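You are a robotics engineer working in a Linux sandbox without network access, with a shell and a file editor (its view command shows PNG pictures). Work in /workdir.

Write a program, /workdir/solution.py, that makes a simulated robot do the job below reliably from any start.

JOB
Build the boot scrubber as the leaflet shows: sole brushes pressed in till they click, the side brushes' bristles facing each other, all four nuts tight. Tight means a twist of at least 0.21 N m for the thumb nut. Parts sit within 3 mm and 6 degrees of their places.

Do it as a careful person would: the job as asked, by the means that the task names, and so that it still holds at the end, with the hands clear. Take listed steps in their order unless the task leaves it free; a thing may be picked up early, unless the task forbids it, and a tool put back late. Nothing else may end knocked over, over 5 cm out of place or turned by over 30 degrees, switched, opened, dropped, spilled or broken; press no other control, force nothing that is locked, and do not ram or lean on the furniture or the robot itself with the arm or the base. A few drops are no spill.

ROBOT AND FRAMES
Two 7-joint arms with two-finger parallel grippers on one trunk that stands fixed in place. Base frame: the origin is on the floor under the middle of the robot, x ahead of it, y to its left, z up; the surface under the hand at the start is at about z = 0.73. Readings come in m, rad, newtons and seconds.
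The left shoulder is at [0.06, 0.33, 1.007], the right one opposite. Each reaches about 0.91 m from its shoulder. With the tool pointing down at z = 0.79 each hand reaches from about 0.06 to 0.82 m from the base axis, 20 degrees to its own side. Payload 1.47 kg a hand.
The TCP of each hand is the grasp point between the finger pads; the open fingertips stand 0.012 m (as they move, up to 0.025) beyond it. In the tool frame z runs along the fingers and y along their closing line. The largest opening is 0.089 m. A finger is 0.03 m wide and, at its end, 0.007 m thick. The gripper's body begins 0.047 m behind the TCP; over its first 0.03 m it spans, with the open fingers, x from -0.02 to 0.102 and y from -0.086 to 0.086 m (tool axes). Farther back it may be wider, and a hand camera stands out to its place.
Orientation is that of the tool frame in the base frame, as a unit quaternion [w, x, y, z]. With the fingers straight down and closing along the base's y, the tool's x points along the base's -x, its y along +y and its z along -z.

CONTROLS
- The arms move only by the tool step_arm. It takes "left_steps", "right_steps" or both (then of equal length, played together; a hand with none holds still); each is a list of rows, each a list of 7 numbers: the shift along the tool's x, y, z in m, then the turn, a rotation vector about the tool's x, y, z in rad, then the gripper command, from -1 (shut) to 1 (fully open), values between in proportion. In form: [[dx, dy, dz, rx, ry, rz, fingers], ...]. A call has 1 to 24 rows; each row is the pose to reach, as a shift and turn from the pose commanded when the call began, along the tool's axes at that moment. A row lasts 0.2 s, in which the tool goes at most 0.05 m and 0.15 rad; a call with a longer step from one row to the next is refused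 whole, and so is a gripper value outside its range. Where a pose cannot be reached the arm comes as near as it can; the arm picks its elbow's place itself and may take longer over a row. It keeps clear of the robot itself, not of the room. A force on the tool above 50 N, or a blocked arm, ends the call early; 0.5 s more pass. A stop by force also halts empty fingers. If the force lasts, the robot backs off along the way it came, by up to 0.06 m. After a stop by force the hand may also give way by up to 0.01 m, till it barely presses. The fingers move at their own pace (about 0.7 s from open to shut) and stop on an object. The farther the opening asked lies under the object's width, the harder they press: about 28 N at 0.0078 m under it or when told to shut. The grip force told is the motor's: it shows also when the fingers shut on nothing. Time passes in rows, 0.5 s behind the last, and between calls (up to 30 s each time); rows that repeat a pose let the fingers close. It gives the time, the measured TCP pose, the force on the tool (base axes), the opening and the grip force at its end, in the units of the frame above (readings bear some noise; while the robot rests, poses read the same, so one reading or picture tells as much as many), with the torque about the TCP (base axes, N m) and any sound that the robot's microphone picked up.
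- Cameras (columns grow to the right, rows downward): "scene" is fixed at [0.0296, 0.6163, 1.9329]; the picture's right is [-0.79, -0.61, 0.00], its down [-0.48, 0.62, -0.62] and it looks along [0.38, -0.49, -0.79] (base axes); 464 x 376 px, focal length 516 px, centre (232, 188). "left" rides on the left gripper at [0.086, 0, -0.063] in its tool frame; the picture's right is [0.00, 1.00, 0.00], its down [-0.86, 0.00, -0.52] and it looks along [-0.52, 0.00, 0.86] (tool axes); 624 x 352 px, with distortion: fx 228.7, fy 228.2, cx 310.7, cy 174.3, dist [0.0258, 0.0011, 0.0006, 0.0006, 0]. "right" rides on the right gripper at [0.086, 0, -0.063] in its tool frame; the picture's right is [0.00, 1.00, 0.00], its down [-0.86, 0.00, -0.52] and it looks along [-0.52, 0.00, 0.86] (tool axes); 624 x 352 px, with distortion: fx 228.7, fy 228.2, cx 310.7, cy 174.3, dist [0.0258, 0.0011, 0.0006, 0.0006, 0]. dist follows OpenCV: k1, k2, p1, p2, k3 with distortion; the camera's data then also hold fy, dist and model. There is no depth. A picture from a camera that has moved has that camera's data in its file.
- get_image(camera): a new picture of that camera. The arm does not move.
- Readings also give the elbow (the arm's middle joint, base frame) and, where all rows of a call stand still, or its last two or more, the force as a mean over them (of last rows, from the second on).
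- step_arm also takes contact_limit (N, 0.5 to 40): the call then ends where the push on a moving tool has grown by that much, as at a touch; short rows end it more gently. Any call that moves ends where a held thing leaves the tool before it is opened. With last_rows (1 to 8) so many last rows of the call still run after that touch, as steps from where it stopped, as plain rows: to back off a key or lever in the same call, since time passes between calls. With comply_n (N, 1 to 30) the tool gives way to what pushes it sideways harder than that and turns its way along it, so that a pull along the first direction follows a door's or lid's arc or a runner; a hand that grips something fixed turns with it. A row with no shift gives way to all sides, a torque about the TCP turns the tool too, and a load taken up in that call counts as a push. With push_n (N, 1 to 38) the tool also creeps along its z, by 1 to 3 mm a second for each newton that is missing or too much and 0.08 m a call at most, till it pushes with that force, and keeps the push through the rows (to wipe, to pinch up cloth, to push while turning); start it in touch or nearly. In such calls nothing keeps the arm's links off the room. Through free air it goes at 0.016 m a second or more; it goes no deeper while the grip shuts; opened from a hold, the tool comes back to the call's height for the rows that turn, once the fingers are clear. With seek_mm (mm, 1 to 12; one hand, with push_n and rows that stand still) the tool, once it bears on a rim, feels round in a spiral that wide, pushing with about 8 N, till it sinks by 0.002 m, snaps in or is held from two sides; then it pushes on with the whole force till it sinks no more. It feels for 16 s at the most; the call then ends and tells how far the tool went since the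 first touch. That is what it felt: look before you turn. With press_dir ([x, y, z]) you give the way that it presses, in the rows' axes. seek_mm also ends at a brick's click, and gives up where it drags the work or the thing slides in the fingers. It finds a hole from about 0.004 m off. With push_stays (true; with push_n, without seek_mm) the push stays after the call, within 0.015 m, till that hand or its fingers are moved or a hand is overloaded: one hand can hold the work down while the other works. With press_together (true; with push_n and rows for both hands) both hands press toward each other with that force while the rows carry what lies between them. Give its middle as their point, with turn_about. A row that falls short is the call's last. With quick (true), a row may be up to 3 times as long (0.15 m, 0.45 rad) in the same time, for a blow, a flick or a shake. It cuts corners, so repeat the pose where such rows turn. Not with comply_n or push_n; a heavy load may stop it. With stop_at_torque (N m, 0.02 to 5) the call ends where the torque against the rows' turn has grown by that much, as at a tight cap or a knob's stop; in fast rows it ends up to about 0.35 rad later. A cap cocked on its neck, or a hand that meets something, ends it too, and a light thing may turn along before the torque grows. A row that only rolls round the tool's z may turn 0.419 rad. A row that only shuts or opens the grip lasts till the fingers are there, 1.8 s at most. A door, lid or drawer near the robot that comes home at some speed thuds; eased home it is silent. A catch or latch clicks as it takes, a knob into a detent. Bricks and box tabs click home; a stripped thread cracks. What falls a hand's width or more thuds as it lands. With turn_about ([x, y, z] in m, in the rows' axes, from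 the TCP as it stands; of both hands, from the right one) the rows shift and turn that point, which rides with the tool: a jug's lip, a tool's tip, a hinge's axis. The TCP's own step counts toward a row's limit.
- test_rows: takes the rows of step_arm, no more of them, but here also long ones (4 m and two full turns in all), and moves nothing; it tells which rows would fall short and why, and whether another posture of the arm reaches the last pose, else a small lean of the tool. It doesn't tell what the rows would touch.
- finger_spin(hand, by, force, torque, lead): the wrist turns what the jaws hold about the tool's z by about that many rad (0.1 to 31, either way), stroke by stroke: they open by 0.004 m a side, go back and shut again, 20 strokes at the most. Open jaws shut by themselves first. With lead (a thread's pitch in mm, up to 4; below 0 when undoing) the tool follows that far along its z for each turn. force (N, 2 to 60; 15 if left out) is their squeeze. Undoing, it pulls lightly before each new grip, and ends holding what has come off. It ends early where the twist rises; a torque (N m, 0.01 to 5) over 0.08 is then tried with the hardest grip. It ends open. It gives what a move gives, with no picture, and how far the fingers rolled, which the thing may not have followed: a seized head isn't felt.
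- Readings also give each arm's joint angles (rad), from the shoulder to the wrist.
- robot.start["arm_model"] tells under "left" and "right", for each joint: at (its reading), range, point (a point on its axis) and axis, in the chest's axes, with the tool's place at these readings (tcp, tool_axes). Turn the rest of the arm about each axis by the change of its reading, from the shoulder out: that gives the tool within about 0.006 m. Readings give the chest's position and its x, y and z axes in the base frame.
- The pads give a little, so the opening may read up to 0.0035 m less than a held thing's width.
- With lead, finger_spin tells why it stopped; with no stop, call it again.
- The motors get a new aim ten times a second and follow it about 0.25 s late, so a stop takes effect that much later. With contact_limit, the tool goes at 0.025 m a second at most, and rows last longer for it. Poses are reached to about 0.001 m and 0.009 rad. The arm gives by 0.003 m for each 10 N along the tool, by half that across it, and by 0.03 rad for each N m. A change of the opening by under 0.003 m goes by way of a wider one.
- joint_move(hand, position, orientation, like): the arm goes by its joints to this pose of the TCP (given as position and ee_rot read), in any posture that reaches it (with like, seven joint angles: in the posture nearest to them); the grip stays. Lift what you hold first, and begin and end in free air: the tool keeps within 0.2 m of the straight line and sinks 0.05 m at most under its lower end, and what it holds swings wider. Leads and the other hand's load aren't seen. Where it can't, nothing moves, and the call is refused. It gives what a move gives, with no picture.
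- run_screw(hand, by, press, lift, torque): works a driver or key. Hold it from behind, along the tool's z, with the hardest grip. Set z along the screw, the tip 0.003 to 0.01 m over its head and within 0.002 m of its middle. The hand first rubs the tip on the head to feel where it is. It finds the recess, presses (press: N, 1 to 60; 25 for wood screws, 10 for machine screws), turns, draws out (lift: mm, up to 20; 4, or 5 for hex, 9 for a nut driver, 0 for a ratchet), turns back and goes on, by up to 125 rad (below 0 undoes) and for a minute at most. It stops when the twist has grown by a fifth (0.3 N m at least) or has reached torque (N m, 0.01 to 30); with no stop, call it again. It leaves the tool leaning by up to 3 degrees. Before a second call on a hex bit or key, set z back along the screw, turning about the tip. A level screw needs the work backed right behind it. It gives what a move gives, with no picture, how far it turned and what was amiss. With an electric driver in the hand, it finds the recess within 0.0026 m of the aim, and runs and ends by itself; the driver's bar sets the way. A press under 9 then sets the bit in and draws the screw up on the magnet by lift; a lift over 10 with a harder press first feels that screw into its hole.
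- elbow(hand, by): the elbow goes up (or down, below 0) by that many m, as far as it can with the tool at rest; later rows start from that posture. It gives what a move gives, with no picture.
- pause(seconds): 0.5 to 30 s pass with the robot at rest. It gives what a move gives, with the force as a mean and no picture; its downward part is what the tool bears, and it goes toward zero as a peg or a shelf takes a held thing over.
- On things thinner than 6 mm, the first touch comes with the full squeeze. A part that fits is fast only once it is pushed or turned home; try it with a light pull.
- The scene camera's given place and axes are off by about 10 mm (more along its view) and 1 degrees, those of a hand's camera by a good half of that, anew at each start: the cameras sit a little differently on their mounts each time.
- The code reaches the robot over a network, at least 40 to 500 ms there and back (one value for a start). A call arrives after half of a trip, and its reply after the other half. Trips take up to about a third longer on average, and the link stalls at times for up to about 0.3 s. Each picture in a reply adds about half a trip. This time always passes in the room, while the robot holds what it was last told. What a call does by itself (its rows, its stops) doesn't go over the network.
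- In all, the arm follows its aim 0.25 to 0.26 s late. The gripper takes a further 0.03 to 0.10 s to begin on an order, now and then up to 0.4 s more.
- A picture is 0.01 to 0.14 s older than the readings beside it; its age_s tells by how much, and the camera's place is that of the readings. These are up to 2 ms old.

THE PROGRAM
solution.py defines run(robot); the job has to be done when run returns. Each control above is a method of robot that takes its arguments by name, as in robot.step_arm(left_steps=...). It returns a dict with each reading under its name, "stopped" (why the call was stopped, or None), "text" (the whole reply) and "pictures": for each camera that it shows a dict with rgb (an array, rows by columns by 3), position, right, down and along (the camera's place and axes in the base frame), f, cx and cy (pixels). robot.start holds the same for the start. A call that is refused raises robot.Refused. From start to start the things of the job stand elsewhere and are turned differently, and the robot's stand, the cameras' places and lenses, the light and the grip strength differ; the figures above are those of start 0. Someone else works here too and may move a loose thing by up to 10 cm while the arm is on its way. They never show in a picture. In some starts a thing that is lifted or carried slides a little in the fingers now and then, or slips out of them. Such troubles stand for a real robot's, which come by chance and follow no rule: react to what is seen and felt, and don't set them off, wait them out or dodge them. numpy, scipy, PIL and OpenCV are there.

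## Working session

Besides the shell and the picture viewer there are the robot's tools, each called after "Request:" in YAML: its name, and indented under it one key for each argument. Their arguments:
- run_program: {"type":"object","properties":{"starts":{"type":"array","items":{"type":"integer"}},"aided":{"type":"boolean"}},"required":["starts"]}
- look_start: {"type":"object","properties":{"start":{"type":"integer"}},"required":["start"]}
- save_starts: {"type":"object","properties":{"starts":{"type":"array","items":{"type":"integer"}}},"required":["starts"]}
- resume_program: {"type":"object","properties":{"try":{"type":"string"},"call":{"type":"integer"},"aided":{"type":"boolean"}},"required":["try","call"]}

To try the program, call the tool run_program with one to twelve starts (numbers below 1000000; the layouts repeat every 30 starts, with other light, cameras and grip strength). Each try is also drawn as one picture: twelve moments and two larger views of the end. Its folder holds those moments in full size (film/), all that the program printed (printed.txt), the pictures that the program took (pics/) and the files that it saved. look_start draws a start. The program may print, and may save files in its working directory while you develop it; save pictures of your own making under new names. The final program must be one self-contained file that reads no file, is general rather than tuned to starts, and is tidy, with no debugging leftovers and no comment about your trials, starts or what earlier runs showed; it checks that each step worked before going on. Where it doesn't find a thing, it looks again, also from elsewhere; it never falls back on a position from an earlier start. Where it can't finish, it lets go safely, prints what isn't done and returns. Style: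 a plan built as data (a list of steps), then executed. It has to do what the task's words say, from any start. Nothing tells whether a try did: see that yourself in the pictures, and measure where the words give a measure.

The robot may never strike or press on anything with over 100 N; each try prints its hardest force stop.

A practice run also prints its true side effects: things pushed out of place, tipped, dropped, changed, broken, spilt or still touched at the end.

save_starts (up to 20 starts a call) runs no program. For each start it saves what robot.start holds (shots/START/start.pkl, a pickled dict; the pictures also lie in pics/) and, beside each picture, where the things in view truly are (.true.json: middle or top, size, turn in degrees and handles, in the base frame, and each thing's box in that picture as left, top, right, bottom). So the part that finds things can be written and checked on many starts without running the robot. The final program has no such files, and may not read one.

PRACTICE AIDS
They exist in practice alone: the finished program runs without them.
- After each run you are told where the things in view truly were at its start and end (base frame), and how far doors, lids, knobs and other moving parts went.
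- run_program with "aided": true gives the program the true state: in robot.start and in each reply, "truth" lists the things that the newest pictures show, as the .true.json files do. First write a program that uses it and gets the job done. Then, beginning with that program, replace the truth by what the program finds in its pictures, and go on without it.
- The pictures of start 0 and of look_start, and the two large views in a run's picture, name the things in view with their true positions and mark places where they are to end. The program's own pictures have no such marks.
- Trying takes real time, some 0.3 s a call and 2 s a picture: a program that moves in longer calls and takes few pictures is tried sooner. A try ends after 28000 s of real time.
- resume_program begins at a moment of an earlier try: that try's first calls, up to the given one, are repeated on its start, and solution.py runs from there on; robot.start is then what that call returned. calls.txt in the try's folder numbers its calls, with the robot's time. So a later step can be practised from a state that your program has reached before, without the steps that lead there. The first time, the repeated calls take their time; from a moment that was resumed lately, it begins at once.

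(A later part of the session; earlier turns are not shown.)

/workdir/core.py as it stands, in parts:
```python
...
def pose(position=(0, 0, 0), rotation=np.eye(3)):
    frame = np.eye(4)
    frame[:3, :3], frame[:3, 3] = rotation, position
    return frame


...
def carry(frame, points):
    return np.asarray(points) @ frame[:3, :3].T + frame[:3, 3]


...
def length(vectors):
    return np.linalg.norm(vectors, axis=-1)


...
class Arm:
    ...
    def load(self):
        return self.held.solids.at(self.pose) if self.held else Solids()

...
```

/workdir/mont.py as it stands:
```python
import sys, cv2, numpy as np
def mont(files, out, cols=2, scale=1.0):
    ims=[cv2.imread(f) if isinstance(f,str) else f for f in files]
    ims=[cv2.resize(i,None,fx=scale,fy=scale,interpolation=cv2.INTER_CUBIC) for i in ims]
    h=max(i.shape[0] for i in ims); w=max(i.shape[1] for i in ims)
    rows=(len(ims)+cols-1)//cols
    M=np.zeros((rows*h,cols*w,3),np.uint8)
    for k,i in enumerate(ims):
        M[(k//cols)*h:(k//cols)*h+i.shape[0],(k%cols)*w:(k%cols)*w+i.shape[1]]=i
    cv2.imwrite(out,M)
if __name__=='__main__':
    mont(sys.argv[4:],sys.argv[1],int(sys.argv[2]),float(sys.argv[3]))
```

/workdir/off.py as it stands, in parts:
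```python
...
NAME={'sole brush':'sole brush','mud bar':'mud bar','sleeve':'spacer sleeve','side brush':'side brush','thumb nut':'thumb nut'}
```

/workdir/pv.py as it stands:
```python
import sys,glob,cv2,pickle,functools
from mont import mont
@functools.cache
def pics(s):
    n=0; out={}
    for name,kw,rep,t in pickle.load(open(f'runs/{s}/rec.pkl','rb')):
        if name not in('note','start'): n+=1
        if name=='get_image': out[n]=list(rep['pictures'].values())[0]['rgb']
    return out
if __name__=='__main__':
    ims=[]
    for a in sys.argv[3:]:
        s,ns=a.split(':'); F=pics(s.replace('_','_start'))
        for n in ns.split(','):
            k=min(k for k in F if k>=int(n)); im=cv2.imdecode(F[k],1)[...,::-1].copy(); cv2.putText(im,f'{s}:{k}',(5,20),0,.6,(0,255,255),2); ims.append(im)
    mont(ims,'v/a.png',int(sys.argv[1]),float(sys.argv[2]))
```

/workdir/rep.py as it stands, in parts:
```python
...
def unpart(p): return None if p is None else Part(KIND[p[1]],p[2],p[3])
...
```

Request:
run_program:
  starts: [6,13,15,16,23,32,34,40,52,55,57,59]
  aided: true

```text
start 6: the program ran to its end; ended at 2298 s after 767 calls; force stops 0; side effects: none; picture: runs/013_start6/film.png
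truly, at the start (base frame, m): spacer sleeve middle [0.377, 0.13, 0.764], turned 62.0 degrees; spacer sleeve middle [0.34, 0.09, 0.764], turned -72.0 degrees; spacer sleeve middle [0.421, 0.129, 0.764], turned -172.0 degrees; spacer sleeve middle [0.43, 0.064, 0.764], turned -43.0 degrees; side brush middle [0.475, -0.396, 0.762], turned -1.0 degrees; mud bar middle [0.36, -0.405, 0.766], turned -90.0 degrees; side brush middle [0.603, -0.431, 0.762], turned -159.0 degrees; mud bar middle [0.43, -0.405, 0.766], turned -90.0 degrees; sole brush middle [0.256, -0.081, 0.762], turned -92.0 degrees; sole brush middle [0.465, 0.175, 0.762], turned -90.0 degrees; sole brush middle [0.55, 0.175, 0.762], turned -90.0 degrees; thumb nut middle [0.259, -0.231, 0.75], turned -78.0 degrees; thumb nut middle [0.348, -0.261, 0.75], turned -149.0 degrees; thumb nut middle [0.345, -0.575, 0.738], turned -36.0 degrees; thumb nut middle [0.274, -0.424, 0.75], turned -116.0 degrees; boot scrubber base middle [0.465, -0.105, 0.796], turned -90.0 degrees
truly, at the end (base frame, m): spacer sleeve middle [0.531, -0.013, 0.774], turned -29.0 degrees; spacer sleeve middle [0.4, -0.197, 0.774], turned 24.0 degrees; spacer sleeve middle [0.4, -0.012, 0.774], turned -81.0 degrees; spacer sleeve middle [0.53, -0.196, 0.774], turned -67.0 degrees; side brush middle [0.465, -0.024, 0.817], turned -90.0 degrees; mud bar middle [0.345, -0.104, 0.776], turned -90.0 degrees; side brush middle [0.465, -0.184, 0.817], turned 90.0 degrees; mud bar middle [0.586, -0.104, 0.776], turned -90.0 degrees; sole brush middle [0.465, -0.104, 0.772], turned 90.0 degrees; sole brush middle [0.403, -0.104, 0.772], turned 90.0 degrees; sole brush middle [0.527, -0.104, 0.772], turned 90.0 degrees; thumb nut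 middle [0.4, -0.196, 0.852], turned -99.0 degrees; thumb nut middle [0.53, -0.012, 0.845], turned -6.0 degrees; thumb nut middle [0.4, -0.012, 0.852], turned 122.0 degrees; thumb nut middle [0.53, -0.196, 0.852], turned -83.0 degrees
Setback with the mud bar in the near slot: the mud bar does not go in.
Setback with the sleeve on the near left stud: the part slipped from the left hand.
Setback with the sleeve on the near right stud: the sleeve sits askew in the fingers.
Setback with the thumb nut tight on the near left stud: the part slipped from the right hand.
The boot scrubber is built.
clock 2297.7 wall 3721

start 13: the program ran to its end; ended at 1285 s after 426 calls; force stops 0; side effects: none; picture: runs/013_start13/film.png
truly, at the start (base frame, m): spacer sleeve middle [0.234, 0.265, 0.752], turned -91.0 degrees; spacer sleeve middle [0.381, 0.143, 0.764], turned -28.0 degrees; spacer sleeve middle [0.43, 0.184, 0.764], turned -9.0 degrees; spacer sleeve middle [0.238, 0.213, 0.752], turned -1.0 degrees; side brush middle [0.505, -0.293, 0.762], turned 3.0 degrees; mud bar middle [0.36, -0.305, 0.766], turned -90.0 degrees; side brush middle [0.584, -0.285, 0.762], turned 0.0 degrees; mud bar middle [0.43, -0.305, 0.766], turned -90.0 degrees; sole brush middle [0.38, 0.275, 0.762], turned -90.0 degrees; sole brush middle [0.465, 0.275, 0.762], turned -90.0 degrees; sole brush middle [0.544, 0.192, 0.762], turned -84.0 degrees; thumb nut middle [0.269, -0.213, 0.75], turned 58.0 degrees; thumb nut middle [0.366, -0.161, 0.75], turned 149.0 degrees; thumb nut middle [0.254, -0.053, 0.75], turned -87.0 degrees; thumb nut middle [0.395, -0.272, 0.75], turned 114.0 degrees; boot scrubber base middle [0.465, -0.005, 0.796], turned -90.0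 degrees
truly, at the end (base frame, m): spacer sleeve middle [0.4, -0.097, 0.774], turned 38.0 degrees; spacer sleeve middle [0.4, 0.088, 0.774], turned -37.0 degrees; spacer sleeve middle [0.53, -0.097, 0.774], turned -161.0 degrees; side brush middle [0.465, -0.084, 0.817], turned 90.0 degrees; mud bar middle [0.585, -0.005, 0.776], turned -90.0 degrees; side brush middle [0.464, 0.075, 0.817], turned -90.0 degrees; mud bar middle [0.345, -0.005, 0.776], turned -90.0 degrees; sole brush middle [0.527, -0.005, 0.772], turned 90.0 degrees; sole brush middle [0.465, -0.005, 0.772], turned 90.0 degrees; sole brush middle [0.403, -0.005, 0.772], turned 90.0 degrees; thumb nut middle [0.53, -0.097, 0.852], turned -152.0 degrees; thumb nut middle [0.4, -0.097, 0.852], turned -7.0 degrees
Setback with the left side brush on its studs: the part slipped from the right hand.
Setback with the right side brush on its studs: the fingers met something on their way to the side brush.
The boot scrubber is built.
clock 1284.8 wall 2425

start 15: the program ran to its end; ended at 895 s after 315 calls; force stops 0; side effects: scrub sole2 on the floor; picture: runs/013_start15/film.png
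truly, at the start (base frame, m): spacer sleeve middle [0.471, 0.135, 0.764], turned -29.0 degrees; spacer sleeve middle [0.284, 0.188, 0.752], turned 30.0 degrees; spacer sleeve middle [0.378, 0.193, 0.764], turned -160.0 degrees; spacer sleeve middle [0.304, 0.017, 0.764], turned -138.0 degrees; side brush middle [0.548, -0.335, 0.762], turned 0.0 degrees; mud bar middle [0.41, -0.355, 0.766], turned -90.0 degrees; side brush middle [0.699, -0.398, 0.758], turned 123.0 degrees; mud bar middle [0.48, -0.355, 0.766], turned -90.0 degrees; sole brush middle [0.43, 0.225, 0.762], turned -90.0 degrees; sole brush middle [0.531, 0.143, 0.762], turned 103.0 degrees; sole brush middle [0.6, 0.225, 0.762], turned -90.0 degrees; thumb nut middle [0.647, -0.217, 0.75], turned 80.0 degrees; thumb nut middle [0.316, -0.537, 0.738], turned -36.0 degrees; thumb nut middle [0.301, -0.056, 0.75], turned -11.0 degrees; thumb nut middle [0.326, -0.151, 0.75], turned -101.0 degrees; boot scrubber base middle [0.515, -0.055, 0.796], turned -90.0 degrees
truly, at the end (base frame, m): spacer sleeve middle [0.465, 0.134, 0.764], turned -25.0 degrees; spacer sleeve middle [0.284, 0.188, 0.752], turned 30.0 degrees; spacer sleeve middle [0.378, 0.193, 0.764], turned -160.0 degrees; spacer sleeve middle [0.304, 0.017, 0.764], turned -138.0 degrees; side brush middle [0.548, -0.335, 0.762], turned 0.0 degrees; mud bar middle [0.41, -0.355, 0.766], turned -90.0 degrees; side brush middle [0.699, -0.398, 0.758], turned 123.0 degrees; mud bar middle [0.48, -0.355, 0.766], turned -90.0 degrees; sole brush middle [0.577, -0.055, 0.772], turned 90.0 degrees; sole brush middle [0.453, -0.055, 0.772], turned 90.0 degrees; sole brush middle [0.19, 0.267, 0.018], turned 68.0 degrees; thumb nut middle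 [0.647, -0.217, 0.75], turned 80.0 degrees; thumb nut middle [0.316, -0.537, 0.738], turned -36.0 degrees; thumb nut middle [0.301, -0.056, 0.75], turned -11.0 degrees; thumb nut middle [0.326, -0.151, 0.75], turned -101.0 degrees
Setback with the sole brush in the far pocket: the left hand met something on its way.
Setback with the sole brush in the far pocket: the left hand met something on its way.
Setback with the sole brush in the far pocket: the sole brush is not where it was seen.
Setback with the sole brush in the middle pocket: no loose sole brush is in sight.
Setback with the sole brush in the middle pocket: no loose sole brush is in sight.
Setback with the sole brush in the middle pocket: no loose sole brush is in sight.
Setback with the sole brush in the middle pocket: no loose sole brush is in sight.
Setback with the sole brush in the middle pocket: no loose sole brush is in sight.
Setback with the sole brush in the middle pocket: no loose sole brush is in sight.
Setback with the sole brush in the middle pocket: no loose sole brush is in sight.
Setback with the sole brush in the middle pocket: no loose sole brush is in sight.
Stopped: the sole brush in the middle pocket failed again and again.
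Not done: sole brush in the middle pocket; mud bar in the near slot; mud bar in the far slot; sleeve on the far left stud; sleeve on the near left stud; sleeve on the far right stud; sleeve on the near right stud; left side brush on its studs; right side brush on its studs; thumb nut tight on the far left stud; thumb nut tight on the near left stud; thumb nut tight on the far right stud; thumb nut tight on the near right stud.
clock 894.9 wall 1975

start 16: the program ran to its end; ended at 1658 s after 538 calls; force stops 0; side effects: none; picture: runs/013_start16/film.png
truly, at the start (base frame, m): spacer sleeve middle [0.623, 0.219, 0.764], turned 10.0 degrees; spacer sleeve middle [0.335, 0.423, 0.752], turned -92.0 degrees; spacer sleeve middle [0.382, 0.296, 0.764], turned -172.0 degrees; spacer sleeve middle [0.387, 0.234, 0.764], turned -64.0 degrees; side brush middle [0.598, -0.235, 0.762], turned 0.0 degrees; mud bar middle [0.46, -0.255, 0.766], turned -90.0 degrees; side brush middle [0.753, -0.304, 0.758], turned 73.0 degrees; mud bar middle [0.53, -0.255, 0.766], turned -90.0 degrees; sole brush middle [0.496, 0.241, 0.762], turned 111.0 degrees; sole brush middle [0.565, 0.325, 0.762], turned -90.0 degrees; sole brush middle [0.65, 0.325, 0.762], turned -90.0 degrees; thumb nut middle [0.698, -0.145, 0.75], turned 0.0 degrees; thumb nut middle [0.402, -0.425, 0.738], turned 97.0 degrees; thumb nut middle [0.338, -0.102, 0.74], turned -16.0 degrees; thumb nut middle [0.35, -0.419, 0.738], turned 41.0 degrees; boot scrubber base middle [0.565, 0.045, 0.796], turned -90.0 degrees
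truly, at the end (base frame, m): spacer sleeve middle [0.629, 0.138, 0.774], turned 9.0 degrees; spacer sleeve middle [0.499, -0.046, 0.774], turned -52.0 degrees; spacer sleeve middle [0.63, -0.047, 0.774], turned 97.0 degrees; side brush middle [0.565, 0.126, 0.817], turned -90.0 degrees; mud bar middle [0.445, 0.046, 0.776], turned -90.0 degrees; side brush middle [0.565, -0.034, 0.817], turned 90.0 degrees; mud bar middle [0.685, 0.046, 0.776], turned 90.0 degrees; sole brush middle [0.565, 0.046, 0.772], turned -90.0 degrees; sole brush middle [0.627, 0.046, 0.772], turned 90.0 degrees; sole brush middle [0.503, 0.046, 0.772], turned 90.0 degrees; thumb nut middle [0.63, 0.138, 0.845], turned -28.0 degrees; thumb nut middle [0.5, -0.047, 0.852], turned 171.0 degrees; thumb nut middle [0.63, -0.046, 0.852], turned 68.0 degrees
Setback with the sleeve on the near left stud: the part slipped from the left hand.
Setback with the thumb nut tight on the far left stud: the part slipped from the right hand.
The boot scrubber is built.
clock 1657.8 wall 2874

start 23: the program ran to its end; ended at 1731 s after 628 calls; force stops 0; side effects: none; picture: runs/013_start23/film.png
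truly, at the start (base frame, m): spacer sleeve middle [0.457, 0.179, 0.764], turned -89.0 degrees; spacer sleeve middle [0.283, -0.089, 0.752], turned 17.0 degrees; spacer sleeve middle [0.353, 0.215, 0.764], turned 119.0 degrees; spacer sleeve middle [0.48, 0.142, 0.764], turned -69.0 degrees; side brush middle [0.535, -0.284, 0.762], turned -177.0 degrees; mud bar middle [0.41, -0.305, 0.766], turned -90.0 degrees; side brush middle [0.673, -0.32, 0.76], turned -41.0 degrees; mud bar middle [0.48, -0.305, 0.766], turned -90.0 degrees; sole brush middle [0.43, 0.275, 0.762], turned -90.0 degrees; sole brush middle [0.515, 0.275, 0.762], turned -90.0 degrees; sole brush middle [0.686, 0.244, 0.758], turned -4.0 degrees; thumb nut middle [0.289, 0.098, 0.741], turned -82.0 degrees; thumb nut middle [0.289, -0.387, 0.74], turned -24.0 degrees; thumb nut middle [0.377, -0.202, 0.75], turned -116.0 degrees; thumb nut middle [0.328, -0.275, 0.75], turned -115.0 degrees; boot scrubber base middle [0.515, -0.005, 0.796], turned -90.0 degrees
truly, at the end (base frame, m): spacer sleeve middle [0.58, -0.097, 0.774], turned 98.0 degrees; spacer sleeve middle [0.45, -0.096, 0.774], turned 36.0 degrees; spacer sleeve middle [0.45, 0.088, 0.774], turned 119.0 degrees; spacer sleeve middle [0.581, 0.087, 0.774], turned -98.0 degrees; side brush middle [0.515, 0.076, 0.817], turned -90.0 degrees; mud bar middle [0.395, -0.004, 0.776], turned -90.0 degrees; side brush middle [0.515, -0.084, 0.817], turned 90.0 degrees; mud bar middle [0.635, -0.004, 0.776], turned -90.0 degrees; sole brush middle [0.453, -0.005, 0.772], turned 90.0 degrees; sole brush middle [0.577, -0.005, 0.772], turned 90.0 degrees; sole brush middle [0.515, -0.005, 0.772], turned -90.0 degrees; thumb nut middle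 [0.58, -0.097, 0.852], turned 73.0 degrees; thumb nut middle [0.45, -0.097, 0.852], turned -109.0 degrees; thumb nut middle [0.58, 0.087, 0.845], turned -5.0 degrees; thumb nut middle [0.45, 0.087, 0.852], turned 128.0 degrees
Setback with the right side brush on its studs: the part slipped from the right hand.
The boot scrubber is built.
clock 1731.1 wall 3175

start 32: the program ran to its end; ended at 1156 s after 370 calls; force stops 0; side effects: none; picture: runs/013_start32/film.png
truly, at the start (base frame, m): spacer sleeve middle [0.239, 0.251, 0.752], turned 11.0 degrees; spacer sleeve middle [0.344, 0.02, 0.764], turned 2.0 degrees; spacer sleeve middle [0.567, 0.041, 0.764], turned 79.0 degrees; spacer sleeve middle [0.327, 0.061, 0.764], turned -92.0 degrees; side brush middle [0.498, -0.435, 0.762], turned 0.0 degrees; mud bar middle [0.36, -0.455, 0.766], turned -90.0 degrees; side brush middle [0.667, -0.491, 0.757], turned -126.0 degrees; mud bar middle [0.43, -0.455, 0.766], turned -90.0 degrees; sole brush middle [0.38, 0.125, 0.762], turned -90.0 degrees; sole brush middle [0.449, 0.023, 0.762], turned -6.0 degrees; sole brush middle [0.578, 0.087, 0.762], turned 178.0 degrees; thumb nut middle [0.44, -0.317, 0.75], turned -77.0 degrees; thumb nut middle [0.265, -0.517, 0.75], turned -48.0 degrees; thumb nut middle [0.533, -0.564, 0.75], turned -77.0 degrees; thumb nut middle [0.384, -0.319, 0.75], turned -72.0 degrees; boot scrubber base middle [0.465, -0.155, 0.796], turned -90.0 degrees
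truly, at the end (base frame, m): spacer sleeve middle [0.4, -0.248, 0.774], turned 129.0 degrees; spacer sleeve middle [0.53, -0.063, 0.774], turned -52.0 degrees; spacer sleeve middle [0.53, -0.247, 0.774], turned -39.0 degrees; spacer sleeve middle [0.4, -0.063, 0.774], turned -122.0 degrees; side brush middle [0.464, -0.075, 0.817], turned -90.0 degrees; mud bar middle [0.345, -0.155, 0.776], turned -90.0 degrees; side brush middle [0.464, -0.235, 0.817], turned 90.0 degrees; mud bar middle [0.585, -0.155, 0.776], turned -90.0 degrees; sole brush middle [0.527, -0.155, 0.772], turned 90.0 degrees; sole brush middle [0.403, -0.155, 0.772], turned 90.0 degrees; sole brush middle [0.465, -0.155, 0.772], turned 90.0 degrees; thumb nut middle [0.4, -0.063, 0.852], turned 136.0 degrees; thumb nut middle [0.53, -0.063, 0.845], turned 91.0 degrees; thumb nut middle [0.4, -0.247, 0.852], turned -103.0 degrees; thumb nut middle [0.53, -0.247, 0.852], turned -10.0 degrees
The boot scrubber is built.
clock 1155.9 wall 2367

start 34: the program ran to its end; ended at 1394 s after 456 calls; force stops 0; side effects: none; picture: runs/013_start34/film.png
truly, at the start (base frame, m): spacer sleeve middle [0.381, 0.131, 0.764], turned -110.0 degrees; spacer sleeve middle [0.311, 0.102, 0.764], turned -178.0 degrees; spacer sleeve middle [0.234, 0.173, 0.752], turned 128.0 degrees; spacer sleeve middle [0.507, 0.161, 0.764], turned 81.0 degrees; side brush middle [0.498, -0.335, 0.762], turned 0.0 degrees; mud bar middle [0.36, -0.355, 0.766], turned -90.0 degrees; side brush middle [0.584, -0.335, 0.762], turned 0.0 degrees; mud bar middle [0.43, -0.355, 0.766], turned -90.0 degrees; sole brush middle [0.38, 0.225, 0.762], turned -90.0 degrees; sole brush middle [0.465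, 0.225, 0.762], turned -90.0 degrees; sole brush middle [0.55, 0.225, 0.762], turned -90.0 degrees; thumb nut middle [0.321, -0.231, 0.75], turned -73.0 degrees; thumb nut middle [0.273, -0.105, 0.75], turned 4.0 degrees; thumb nut middle [0.232, -0.303, 0.744], turned -97.0 degrees; boot scrubber base middle [0.465, -0.055, 0.796], turned -90.0 degrees; blue work board middle [0.43, -0.055, 0.743], turned -90.0 degrees
truly, at the end (base frame, m): spacer sleeve middle [0.529, -0.147, 0.774], turned 69.0 degrees; spacer sleeve middle [0.529, 0.037, 0.774], turned 128.0 degrees; spacer sleeve middle [0.4, 0.037, 0.774], turned 134.0 degrees; spacer sleeve middle [0.399, -0.147, 0.774], turned -129.0 degrees; side brush middle [0.465, -0.134, 0.817], turned 90.0 degrees; mud bar middle [0.345, -0.054, 0.776], turned -90.0 degrees; side brush middle [0.465, 0.025, 0.817], turned -90.0 degrees; mud bar middle [0.584, -0.055, 0.776], turned -90.0 degrees; sole brush middle [0.403, -0.055, 0.772], turned 90.0 degrees; sole brush middle [0.527, -0.055, 0.772], turned 90.0 degrees; sole brush middle [0.465, -0.055, 0.772], turned 90.0 degrees; thumb nut middle [0.53, 0.037, 0.845], turned 70.0 degrees; thumb nut middle [0.4, 0.037, 0.852], turned -56.0 degrees; thumb nut middle [0.53, -0.147, 0.852], turned 114.0 degrees; thumb nut middle [0.4, -0.147, 0.852], turned 114.0 degrees
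The boot scrubber is built.
clock 1393.8 wall 2702

start 40: the program ran to its end; ended at 1417 s after 477 calls; force stops 0; side effects: none; picture: runs/013_start40/film.png
truly, at the start (base frame, m): spacer sleeve middle [0.283, 0.282, 0.764], turned -171.0 degrees; spacer sleeve middle [0.233, 0.492, 0.752], turned -29.0 degrees; spacer sleeve middle [0.468, 0.216, 0.764], turned 171.0 degrees; spacer sleeve middle [0.336, 0.247, 0.764], turned 170.0 degrees; side brush middle [0.498, -0.235, 0.762], turned 0.0 degrees; mud bar middle [0.36, -0.255, 0.766], turned -90.0 degrees; side brush middle [0.638, -0.27, 0.759], turned 94.0 degrees; mud bar middle [0.43, -0.255, 0.766], turned -90.0 degrees; sole brush middle [0.38, 0.325, 0.762], turned -90.0 degrees; sole brush middle [0.266, 0.152, 0.762], turned 61.0 degrees; sole brush middle [0.55, 0.325, 0.762], turned -90.0 degrees; thumb nut middle [0.299, -0.429, 0.738], turned 118.0 degrees; thumb nut middle [0.392, -0.11, 0.75], turned 89.0 degrees; thumb nut middle [0.344, -0.357, 0.75], turned 82.0 degrees; thumb nut middle [0.271, -0.365, 0.75], turned -53.0 degrees; boot scrubber base middle [0.465, 0.045, 0.796], turned -90.0 degrees
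truly, at the end (base frame, m): spacer sleeve middle [0.53, -0.047, 0.774], turned 8.0 degrees; spacer sleeve middle [0.4, -0.047, 0.774], turned 126.0 degrees; spacer sleeve middle [0.53, 0.138, 0.774], turned 141.0 degrees; spacer sleeve middle [0.4, 0.138, 0.774], turned 171.0 degrees; side brush middle [0.465, -0.034, 0.817], turned 90.0 degrees; mud bar middle [0.585, 0.046, 0.776], turned -90.0 degrees; side brush middle [0.465, 0.125, 0.817], turned -90.0 degrees; mud bar middle [0.344, 0.046, 0.776], turned -90.0 degrees; sole brush middle [0.527, 0.045, 0.772], turned 90.0 degrees; sole brush middle [0.465, 0.045, 0.772], turned -90.0 degrees; sole brush middle [0.403, 0.045, 0.772], turned 90.0 degrees; thumb nut middle [0.4, 0.138, 0.852], turned -38.0 degrees; thumb nut middle [0.53, -0.047, 0.852], turned 143.0 degrees; thumb nut middle [0.53, 0.137, 0.845], turned -172.0 degrees; thumb nut middle [0.4, -0.047, 0.852], turned 33.0 degrees
Setback with the sole brush in the far pocket: the fingers did not close on the sole brush.
Setback with the thumb nut tight on the far left stud: the part slipped from the right hand.
The boot scrubber is built.
clock 1416.6 wall 2719

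start 52: the program ran to its end; ended at 1303 s after 447 calls; force stops 0; side effects: none; picture: runs/013_start52/film.png
truly, at the start (base frame, m): spacer sleeve middle [0.647, 0.32, 0.764], turned 131.0 degrees; spacer sleeve middle [0.452, 0.241, 0.764], turned -140.0 degrees; spacer sleeve middle [0.282, 0.407, 0.752], turned -24.0 degrees; spacer sleeve middle [0.288, 0.292, 0.752], turned 163.0 degrees; side brush middle [0.548, -0.185, 0.762], turned 0.0 degrees; mud bar middle [0.41, -0.205, 0.766], turned -90.0 degrees; side brush middle [0.677, -0.247, 0.76], turned 43.0 degrees; mud bar middle [0.48, -0.205, 0.766], turned -90.0 degrees; sole brush middle [0.43, 0.375, 0.762], turned -90.0 degrees; sole brush middle [0.33, 0.159, 0.762], turned -87.0 degrees; sole brush middle [0.536, 0.291, 0.762], turned -72.0 degrees; thumb nut middle [0.409, -0.074, 0.75], turned 35.0 degrees; thumb nut middle [0.409, -0.362, 0.738], turned -28.0 degrees; thumb nut middle [0.301, -0.178, 0.75], turned -77.0 degrees; thumb nut middle [0.372, -0.251, 0.75], turned -143.0 degrees; boot scrubber base middle [0.515, 0.095, 0.796], turned -90.0 degrees
truly, at the end (base frame, m): spacer sleeve middle [0.45, 0.187, 0.774], turned -172.0 degrees; spacer sleeve middle [0.579, 0.187, 0.774], turned 161.0 degrees; spacer sleeve middle [0.45, 0.003, 0.774], turned 66.0 degrees; spacer sleeve middle [0.58, 0.003, 0.774], turned -44.0 degrees; side brush middle [0.515, 0.016, 0.817], turned 90.0 degrees; mud bar middle [0.635, 0.095, 0.776], turned -90.0 degrees; side brush middle [0.515, 0.175, 0.817], turned -90.0 degrees; mud bar middle [0.395, 0.095, 0.776], turned -90.0 degrees; sole brush middle [0.453, 0.095, 0.772], turned 90.0 degrees; sole brush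 middle [0.515, 0.095, 0.772], turned 90.0 degrees; sole brush middle [0.577, 0.095, 0.772], turned 90.0 degrees; thumb nut middle [0.58, 0.187, 0.845], turned 163.0 degrees; thumb nut middle [0.45, 0.003, 0.852], turned -65.0 degrees; thumb nut middle [0.45, 0.187, 0.852], turned 164.0 degrees; thumb nut middle [0.58, 0.003, 0.852], turned -27.0 degrees
Setback with the thumb nut tight on the near right stud: the fingers did not close on the thumb nut.
The boot scrubber is built.
clock 1302.8 wall 2648

start 55: the program ran to its end; ended at 1049 s after 401 calls; force stops 0; side effects: none; picture: runs/013_start55/film.png
truly, at the start (base frame, m): spacer sleeve middle [0.387, 0.444, 0.752], turned 40.0 degrees; spacer sleeve middle [0.551, 0.146, 0.764], turned -70.0 degrees; spacer sleeve middle [0.421, 0.238, 0.764], turned 22.0 degrees; spacer sleeve middle [0.387, 0.091, 0.752], turned -159.0 degrees; side brush middle [0.648, -0.285, 0.762], turned 0.0 degrees; mud bar middle [0.51, -0.305, 0.766], turned -90.0 degrees; side brush middle [0.787, -0.287, 0.759], turned -68.0 degrees; mud bar middle [0.58, -0.305, 0.766], turned -90.0 degrees; sole brush middle [0.53, 0.275, 0.762], turned -90.0 degrees; sole brush middle [0.615, 0.275, 0.762], turned -90.0 degrees; sole brush middle [0.7, 0.275, 0.762], turned -90.0 degrees; thumb nut middle [0.388, -0.243, 0.74], turned 126.0 degrees; thumb nut middle [0.605, -0.416, 0.75], turned -108.0 degrees; thumb nut middle [0.496, -0.195, 0.75], turned 38.0 degrees; thumb nut middle [0.415, -0.385, 0.75], turned 67.0 degrees; blue work board middle [0.58, -0.005, 0.743], turned -90.0 degrees
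truly, at the end (base frame, m): spacer sleeve middle [0.387, 0.444, 0.752], turned 40.0 degrees; spacer sleeve middle [0.486, 0.145, 0.764], turned -70.0 degrees; spacer sleeve middle [0.421, 0.238, 0.764], turned 22.0 degrees; spacer sleeve middle [0.387, 0.091, 0.752], turned -159.0 degrees; side brush middle [0.648, -0.285, 0.762], turned 0.0 degrees; mud bar middle [0.495, -0.004, 0.776], turned -90.0 degrees; side brush middle [0.437, -0.035, 0.762], turned 0.0 degrees; mud bar middle [0.707, -0.139, 0.764], turned -88.0 degrees; sole brush middle [0.553, -0.005, 0.772], turned 90.0 degrees; sole brush middle [0.615, -0.005, 0.773], turned 90.0 degrees; sole brush middle [0.677, -0.005, 0.772], turned 90.0 degrees; thumb nut middle [0.388, -0.243, 0.74], turned 127.0 degrees; thumb nut middle [0.605, -0.416, 0.75], turned -108.0 degrees; thumb nut middle [0.496, -0.195, 0.75], turned 38.0 degrees; thumb nut middle [0.415, -0.385, 0.75], turned 67.0 degrees
Setback with the sole brush in the far pocket: the fingers met something on their way to the sole brush.
Setback with the mud bar in the far slot: the part slipped from the right hand.
Setback with the mud bar in the far slot: the part slipped from the right hand.
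Setback with the mud bar in the far slot: the fingers did not close on the mud bar.
Setback with the mud bar in the far slot: the mud bar is not where it was seen.
Setback with the mud bar in the far slot: the mud bar is not where it was seen.
Setback with the mud bar in the far slot: the mud bar is not where it was seen.
Stopped: the mud bar in the far slot failed again and again.
Not done: mud bar in the far slot; sleeve on the far left stud; sleeve on the near left stud; sleeve on the far right stud; sleeve on the near right stud; left side brush on its studs; right side brush on its studs; thumb nut tight on the far left stud; thumb nut tight on the near left stud; thumb nut tight on the far right stud; thumb nut tight on the near right stud.
clock 1049.1 wall 2127

start 57: the program ran to its end; ended at 1676 s after 671 calls; force stops 0; side effects: none; picture: runs/013_start57/film.png
truly, at the start (base frame, m): spacer sleeve middle [0.301, 0.034, 0.764], turned 116.0 degrees; spacer sleeve middle [0.285, 0.142, 0.764], turned 33.0 degrees; spacer sleeve middle [0.486, 0.226, 0.764], turned 40.0 degrees; spacer sleeve middle [0.354, 0.219, 0.764], turned 80.0 degrees; side brush middle [0.498, -0.235, 0.762], turned 0.0 degrees; mud bar middle [0.36, -0.255, 0.766], turned -90.0 degrees; side brush middle [0.675, -0.262, 0.756], turned -45.0 degrees; mud bar middle [0.43, -0.255, 0.766], turned -90.0 degrees; sole brush middle [0.38, 0.325, 0.762], turned -90.0 degrees; sole brush middle [0.465, 0.325, 0.762], turned -90.0 degrees; sole brush middle [0.55, 0.325, 0.762], turned -90.0 degrees; thumb nut middle [0.386, -0.125, 0.75], turned -2.0 degrees; thumb nut middle [0.234, -0.145, 0.744], turned 92.0 degrees; thumb nut middle [0.267,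 -0.281, 0.75], turned 43.0 degrees; thumb nut middle [0.358, -0.411, 0.738], turned 55.0 degrees; boot scrubber leaflet middle [0.755, 0.079, 0.863], turned -93.0 degrees
truly, at the end (base frame, m): spacer sleeve middle [0.53, -0.047, 0.774], turned -128.0 degrees; spacer sleeve middle [0.399, -0.047, 0.774], turned 82.0 degrees; spacer sleeve middle [0.399, 0.138, 0.774], turned 68.0 degrees; spacer sleeve middle [0.529, 0.138, 0.774], turned 20.0 degrees; side brush middle [0.465, 0.126, 0.817], turned -90.0 degrees; mud bar middle [0.345, 0.045, 0.776], turned -90.0 degrees; side brush middle [0.465, -0.034, 0.817], turned 90.0 degrees; mud bar middle [0.584, 0.046, 0.776], turned -90.0 degrees; sole brush middle [0.402, 0.045, 0.772], turned 90.0 degrees; sole brush middle [0.464, 0.045, 0.772], turned 90.0 degrees; sole brush middle [0.526, 0.045, 0.772], turned 90.0 degrees; thumb nut middle [0.529, 0.137, 0.845], turned 134.0 degrees; thumb nut middle [0.399, -0.047, 0.852], turned -17.0 degrees; thumb nut middle [0.399, 0.137, 0.852], turned -82.0 degrees; thumb nut middle [0.529, -0.047, 0.852], turned 90.0 degrees
Setback with the right side brush on its studs: the side brush does not go in.
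The boot scrubber is built.
clock 1676.2 wall 3271

start 59: the program ran to its end; ended at 2003 s after 791 calls; force stops 0; side effects: none; picture: runs/013_start59/film.png
truly, at the start (base frame, m): spacer sleeve middle [0.287, 0.096, 0.752], turned 111.0 degrees; spacer sleeve middle [0.517, 0.186, 0.764], turned 175.0 degrees; spacer sleeve middle [0.427, 0.162, 0.764], turned -62.0 degrees; side brush middle [0.548, -0.285, 0.762], turned 0.0 degrees; mud bar middle [0.41, -0.305, 0.766], turned -90.0 degrees; side brush middle [0.631, -0.312, 0.762], turned -6.0 degrees; mud bar middle [0.48, -0.305, 0.766], turned -90.0 degrees; sole brush middle [0.43, 0.275, 0.762], turned -90.0 degrees; sole brush middle [0.515, 0.275, 0.762], turned -90.0 degrees; sole brush middle [0.6, 0.275, 0.762], turned -90.0 degrees; thumb nut middle [0.403, -0.195, 0.75], turned -98.0 degrees; thumb nut middle [0.326, -0.13, 0.75], turned 117.0 degrees; thumb nut middle [0.28, -0.417, 0.738], turned 114.0 degrees; thumb nut middle [0.285, -0.253, 0.744], turned 61.0 degrees; boot scrubber base middle [0.515, -0.005, 0.796], turned -90.0 degrees; blue work board middle [0.48, -0.005, 0.743], turned -90.0 degrees
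truly, at the end (base frame, m): spacer sleeve middle [0.58, -0.097, 0.774], turned -51.0 degrees; spacer sleeve middle [0.58, 0.088, 0.774], turned 144.0 degrees; spacer sleeve middle [0.45, -0.096, 0.774], turned -97.0 degrees; side brush middle [0.515, -0.084, 0.817], turned 90.0 degrees; mud bar middle [0.634, -0.004, 0.776], turned 90.0 degrees; side brush middle [0.515, 0.076, 0.817], turned -90.0 degrees; mud bar middle [0.395, -0.005, 0.776], turned 90.0 degrees; sole brush middle [0.453, -0.004, 0.772], turned 90.0 degrees; sole brush middle [0.515, -0.004, 0.772], turned 90.0 degrees; sole brush middle [0.577, -0.004, 0.772], turned 90.0 degrees; thumb nut middle [0.58, -0.096, 0.852], turned 56.0 degrees; thumb nut middle [0.45, -0.096, 0.852], turned -6.0 degrees
Setback with the mud bar in the near slot: the right hand met something on its way.
Setback with the mud bar in the far slot: the mud bar does not go in.
Setback with the sleeve on the far right stud: the part slipped from the right hand.
Setback with the sleeve on the far right stud: the part slipped from the right hand.
The boot scrubber is built.
clock 2003.2 wall 3802
```

```bash
cd /workdir; cat > sb.py <<'E'
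import pickle,sys,glob
for f in sorted(glob.glob(f'runs/{sys.argv[1]}_*')):
    n=0; last=None; out=[]
    for name,kw,rep,t in pickle.load(open(f+'/rec.pkl','rb')):
        if name=='note':
            if kw[0][0]=='!' and (n,kw[1])!=last: out.append(f'{n} {kw[0][1:]}: '+kw[1].replace('the ','')[:34]); last=n,kw[1]
        elif name!='start':
            n+=1
            if 'refused' in rep: out.append(f'{n} REFUSED {name} '+rep['refused'][:60])
    print(f[5:],' | '.join(out))
E
python sb.py 013; python dump.py 013_start15 44 60 | cut -c1-220
```

```text
013_start13 238 bring: part slipped from right hand | 293 take: fingers met something on their way
013_start15 47 bring: left hand met something on its way | 49 bring: left hand met something on its way | 55 take: sole brush is not where it was see | 314 carry_out: sole brush in middle pocket failed
013_start16 174 bring: part slipped from left hand | 382 bring: part slipped from right hand
013_start23 339 bring: part slipped from right hand
013_start32 
013_start34 
013_start40 48 take: fingers did not close on sole brus | 314 bring: part slipped from right hand | 417 REFUSED joint_move it found no way there; nothing moved | 419 REFUSED joint_move it found no way there; nothing moved | 420 REFUSED joint_move it found no way there; nothing moved | 422 REFUSED joint_move it found no way there; nothing moved | 424 REFUSED joint_move it found no way there; nothing moved | 425 REFUSED joint_move it found no way there; nothing moved | 427 REFUSED joint_move it found no way there; nothing moved | 429 REFUSED joint_move it found no way there; nothing moved
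013_start52 405 take: fingers did not close on thumb nut
013_start55 47 take: fingers met something on their way | 160 bring: part slipped from right hand | 193 bring: part slipped from right hand | 226 take: fingers did not close on mud bar | 290 take: mud bar is not where it was seen | 317 take: mud bar is not where it was seen | 377 take: mud bar is not where it was seen | 400 carry_out: mud bar in far slot failed again a
013_start57 406 insert: side brush does not go in
013_start59 114 bring: right hand met something on its wa | 328 insert: mud bar does not go in | 429 bring: part slipped from right hand | 462 bring: part slipped from right hand
013_start6 262 insert: mud bar does not go in | 372 bring: part slipped from left hand | 456 regard: sleeve sits askew in fingers | 592 bring: part slipped from right hand
44 step_ l 99.7 [599.4 212.8 803.9] F [0.3 0.6 0. ] g60.2 {'contact_limit': 6} 
45 step_ l 102.1 [599.5 217.3 771.9] F [ 0.4 -1.  -0.1] g60.2 {'contact_limit': 6} 
46 step_ l 103.2 [599.8 217.1 772.3] F [-0.1 -0.2  0.2] g36.0  
    <take  
    >insert  
    >bring  
47 step_ l 108.7 [608.6 175.7 785.4] F [-0.9 -2.2  2.5] g36.0 {'contact_limit': 8} stopped in row 16 (left hand): TOUCH
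    !bring the left hand met something on its way 
    !insert the left hand met something on its way 
    >take_stock  
    >set_aside  
    >bring  
48 step_ l 116.7 [523.3 104.8 823.4] F [ 1.   0.3 -0.3] g35.7 {'contact_limit': 8} 
49 step_ l 123.0 [413.5  96.8 802.7] F [-2.2  0.   1.6] g29.9 {'contact_limit': 8} stopped in row 23 (left hand): TOUCH
    !bring the left hand met something on its way 
    !set_aside the left hand met something on its way 
    !take_stock the left hand met something on its way 
50 step_ l 125.1 [413.   98.3 905.9] F [ 0.5  0.7 -0.9] g29.9  
    >take  
51 elbow l 127.8 [412.9  98.4 905.6] F [-0.8  0.3 -2.2] g29.9 {'by': 0.2} left hand out of reach, approached as far as the arm can: row 1
52 joint l 131.2 [ 299.9  360.  1219.7] F [ 0.1 -0.5 -1. ] g29.9  
53 joint r 133.6 [535.7 126.1 894. ] F [-0.1  0.4  0.9] g89.0  
54 step_ r 135.2 [536.1 126.6 838.5] F [-0.4 -0.9  0.5] g52.1  
55 pic right
    !take the sole brush is not where it was seen 
    >take_stock  
56 step_ r 137.1 [535.7 126.5 905.5] F [-0.3  0.1 -0.4] g52.1  
    >survey  
    >tour  
57 step_ l 138.4 [ 299.9  360.  1219.7] F [-0.1  0.3  0. ] g88.8  heard: thud, thud
58 joint r 140.8 [ 299.9 -360.  1219.9] F [ 0.4 -0.3 -0.9] g52.1  
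59 joint l 146.6 [615.  105.8 999.7] F [ 0.1 -0.1  0.2] g88.8  
60 pic left
```

```bash
cd /workdir; cat > tr.py <<'E'
"""tr.py run kindprefix from to : changes of the truth"""
import pickle,sys,numpy as np
n=0; seen={}
for name,kw,rep,t in pickle.load(open(f'runs/{sys.argv[1]}/rec.pkl','rb')):
    if name=='note': continue
    if name!='start': n+=1
    if n>int(sys.argv[4]): break
    for x in rep.get('truth') or []:
        if sys.argv[2]=='-' or sys.argv[2] in x['name']:
            k=(x['name'],np.array(x['centre']),x['tilt'],x['yaw'])
            if not any(o[0]==k[0] and np.abs(o[1]-k[1]).max()<.0025 and abs(o[2]-k[2])<4 for o in seen.values()):
                seen[len(seen)]=k
                if n>=int(sys.argv[3]): print(n,x['name'],x['centre'],'yaw',x['yaw'],'tilt',x['tilt'])
E
python tr.py 013_start15 - 30 62; python pv.py 2 1.2 013_15:43,55
```

```text
47 sole brush [0.608, 0.186, 0.762] yaw -90.0 tilt 0
48 spacer sleeve [0.465, 0.134, 0.764] yaw -25.0 tilt 0
48 sole brush [0.496, 0.135, 0.76] yaw 102.0 tilt 91
48 sole brush [0.533, 0.107, 0.797] yaw -167.0 tilt 6
49 spacer sleeve [0.462, 0.134, 0.765] yaw -25.0 tilt 7
49 sole brush [0.494, 0.135, 0.76] yaw 103.0 tilt 98
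49 sole brush [0.425, 0.097, 0.778] yaw -180.0 tilt 16
50 sole brush [0.424, 0.098, 0.881] yaw -180.0 tilt 15
52 sole brush [0.3, 0.353, 1.193] yaw 90.0 tilt 7
57 sole brush [0.149, 0.29, 0.168] yaw 92.0 tilt 71
58 sole brush [0.19, 0.267, 0.018] yaw 68.0 tilt 98
```

View /workdir/v/a.png

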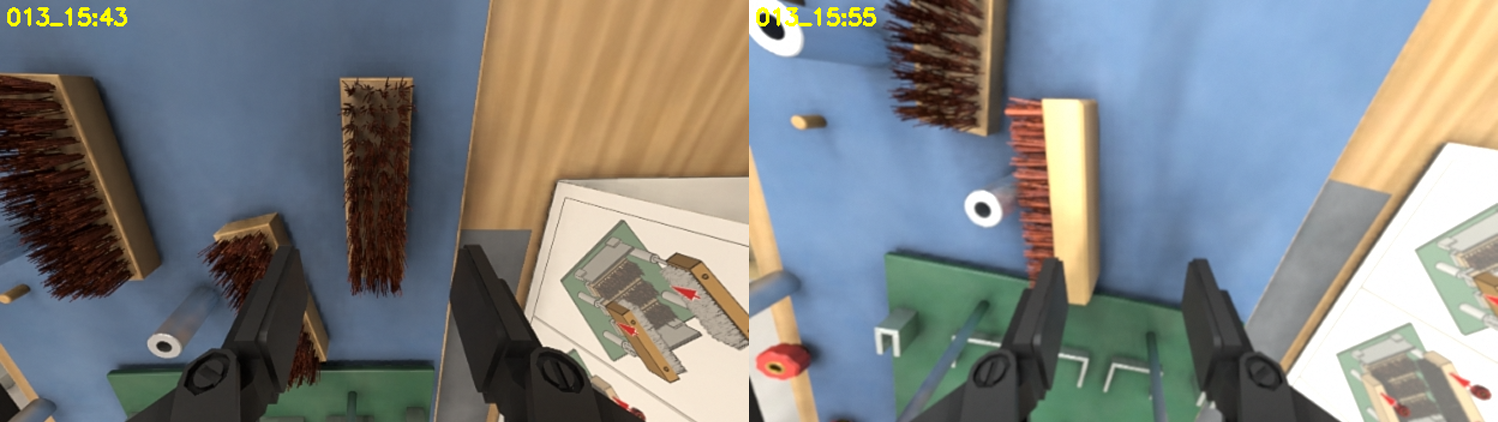

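```bash
cd /workdir; cat > hd.py <<'E'
"""true offset of the held part from where the program believes it is, per carry"""
from rep import *
import sys
for f in sorted(glob.glob(f'runs/{sys.argv[1]}_*')):
    n=0; held=None; out=[]; cur=[]
    for name,kw,rep,t in pickle.load(open(f+'/rec.pkl','rb')):
        if name=='note':
            H=[(a,unpart(s['held'])) for a,s in zip(('left','right'),kw[2]['arms']) if s['held']]
            if kw[0]=='<take' or not H: 
                if cur and max(length(c[1]) for c in cur)>.0035:
                    keep=[c for c,p in zip(cur,[(0,np.zeros(3))]+cur) if length(c[1]-p[1])>.003]
                    out.append(held[1].kind.name[:4]+' '+' '.join('%d%s t%d g%.0f'%(c[0],(c[1]*1e3).round().astype(int),c[2],c[3]*1e3) for c in keep[:4]))
                cur=[]; held=H[0] if H else None
            continue
        if name!='start': n+=1
        if held and rep.get('truth') and 'left_position' in rep:
            a,p=held; w,x,y,z=rep[a+'_ee_rot']; T=pose(rep[a+'_position'],Rotation.from_quat([x,y,z,w]).as_matrix()); m=carry(T,p.middle)
            c=[t for t in rep['truth'] if t['name']==NAME[p.kind.name] and length(m-t['centre'])<.06]
            if c and rep[a+'_finger_gap']<.06 and ('left_steps' in kw or 'right_steps' in kw) and (kw.get('left_steps') or kw.get('right_steps'))[-1][6]<-.9:
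                t=min(c,key=lambda t:length(m-t['centre'])); cur.append((n,(t['centre']-m)@T[:3,:3],t['tilt'],rep[a+'_finger_gap']))
    print(f[5:],' | '.join(out))
E
python hd.py 013
```

```text
013_start13 sole 47[-2 -1  4] t1 g36 | sole 69[-2  0  6] t1 g36 | mud  134[-1  0  6] t0 g6 | side 238[17  8 26] t0 g0
013_start15 sole 47[-1 -1 14] t0 g36 48[-1  0 17] t6 g36
013_start16 slee 174[  8 -14  23] t0 g0 | thum 382[-13  -8  25] t0 g0
013_start23 sole 91[0 0 4] t6 g36 | side 339[-5 -3 44] t9 g0 | side 371[-1  0  4] t6 g51
013_start32 
013_start34 slee 179[-1  0  5] t0 g20 | side 252[0 1 5] t0 g51
013_start40 thum 314[16 14 12] t0 g0 | thum 380[ 0  0 -3] t0 g27
013_start52 
013_start55 mud  160[-7  1 31] t7 g0 | mud  193[33  5 21] t7 g0
013_start57 
013_start59 sole 92[-1  0  5] t0 g36 | mud  178[ 0  0 12] t1 g6 | slee 429[-1  5 44] t0 g0 | side 609[0 0 4] t2 g51
013_start6 sole 50[-1  0  5] t2 g36 | mud  113[ 0  0 11] t0 g6 | thum 592[-17  -6  12] t0 g0
```

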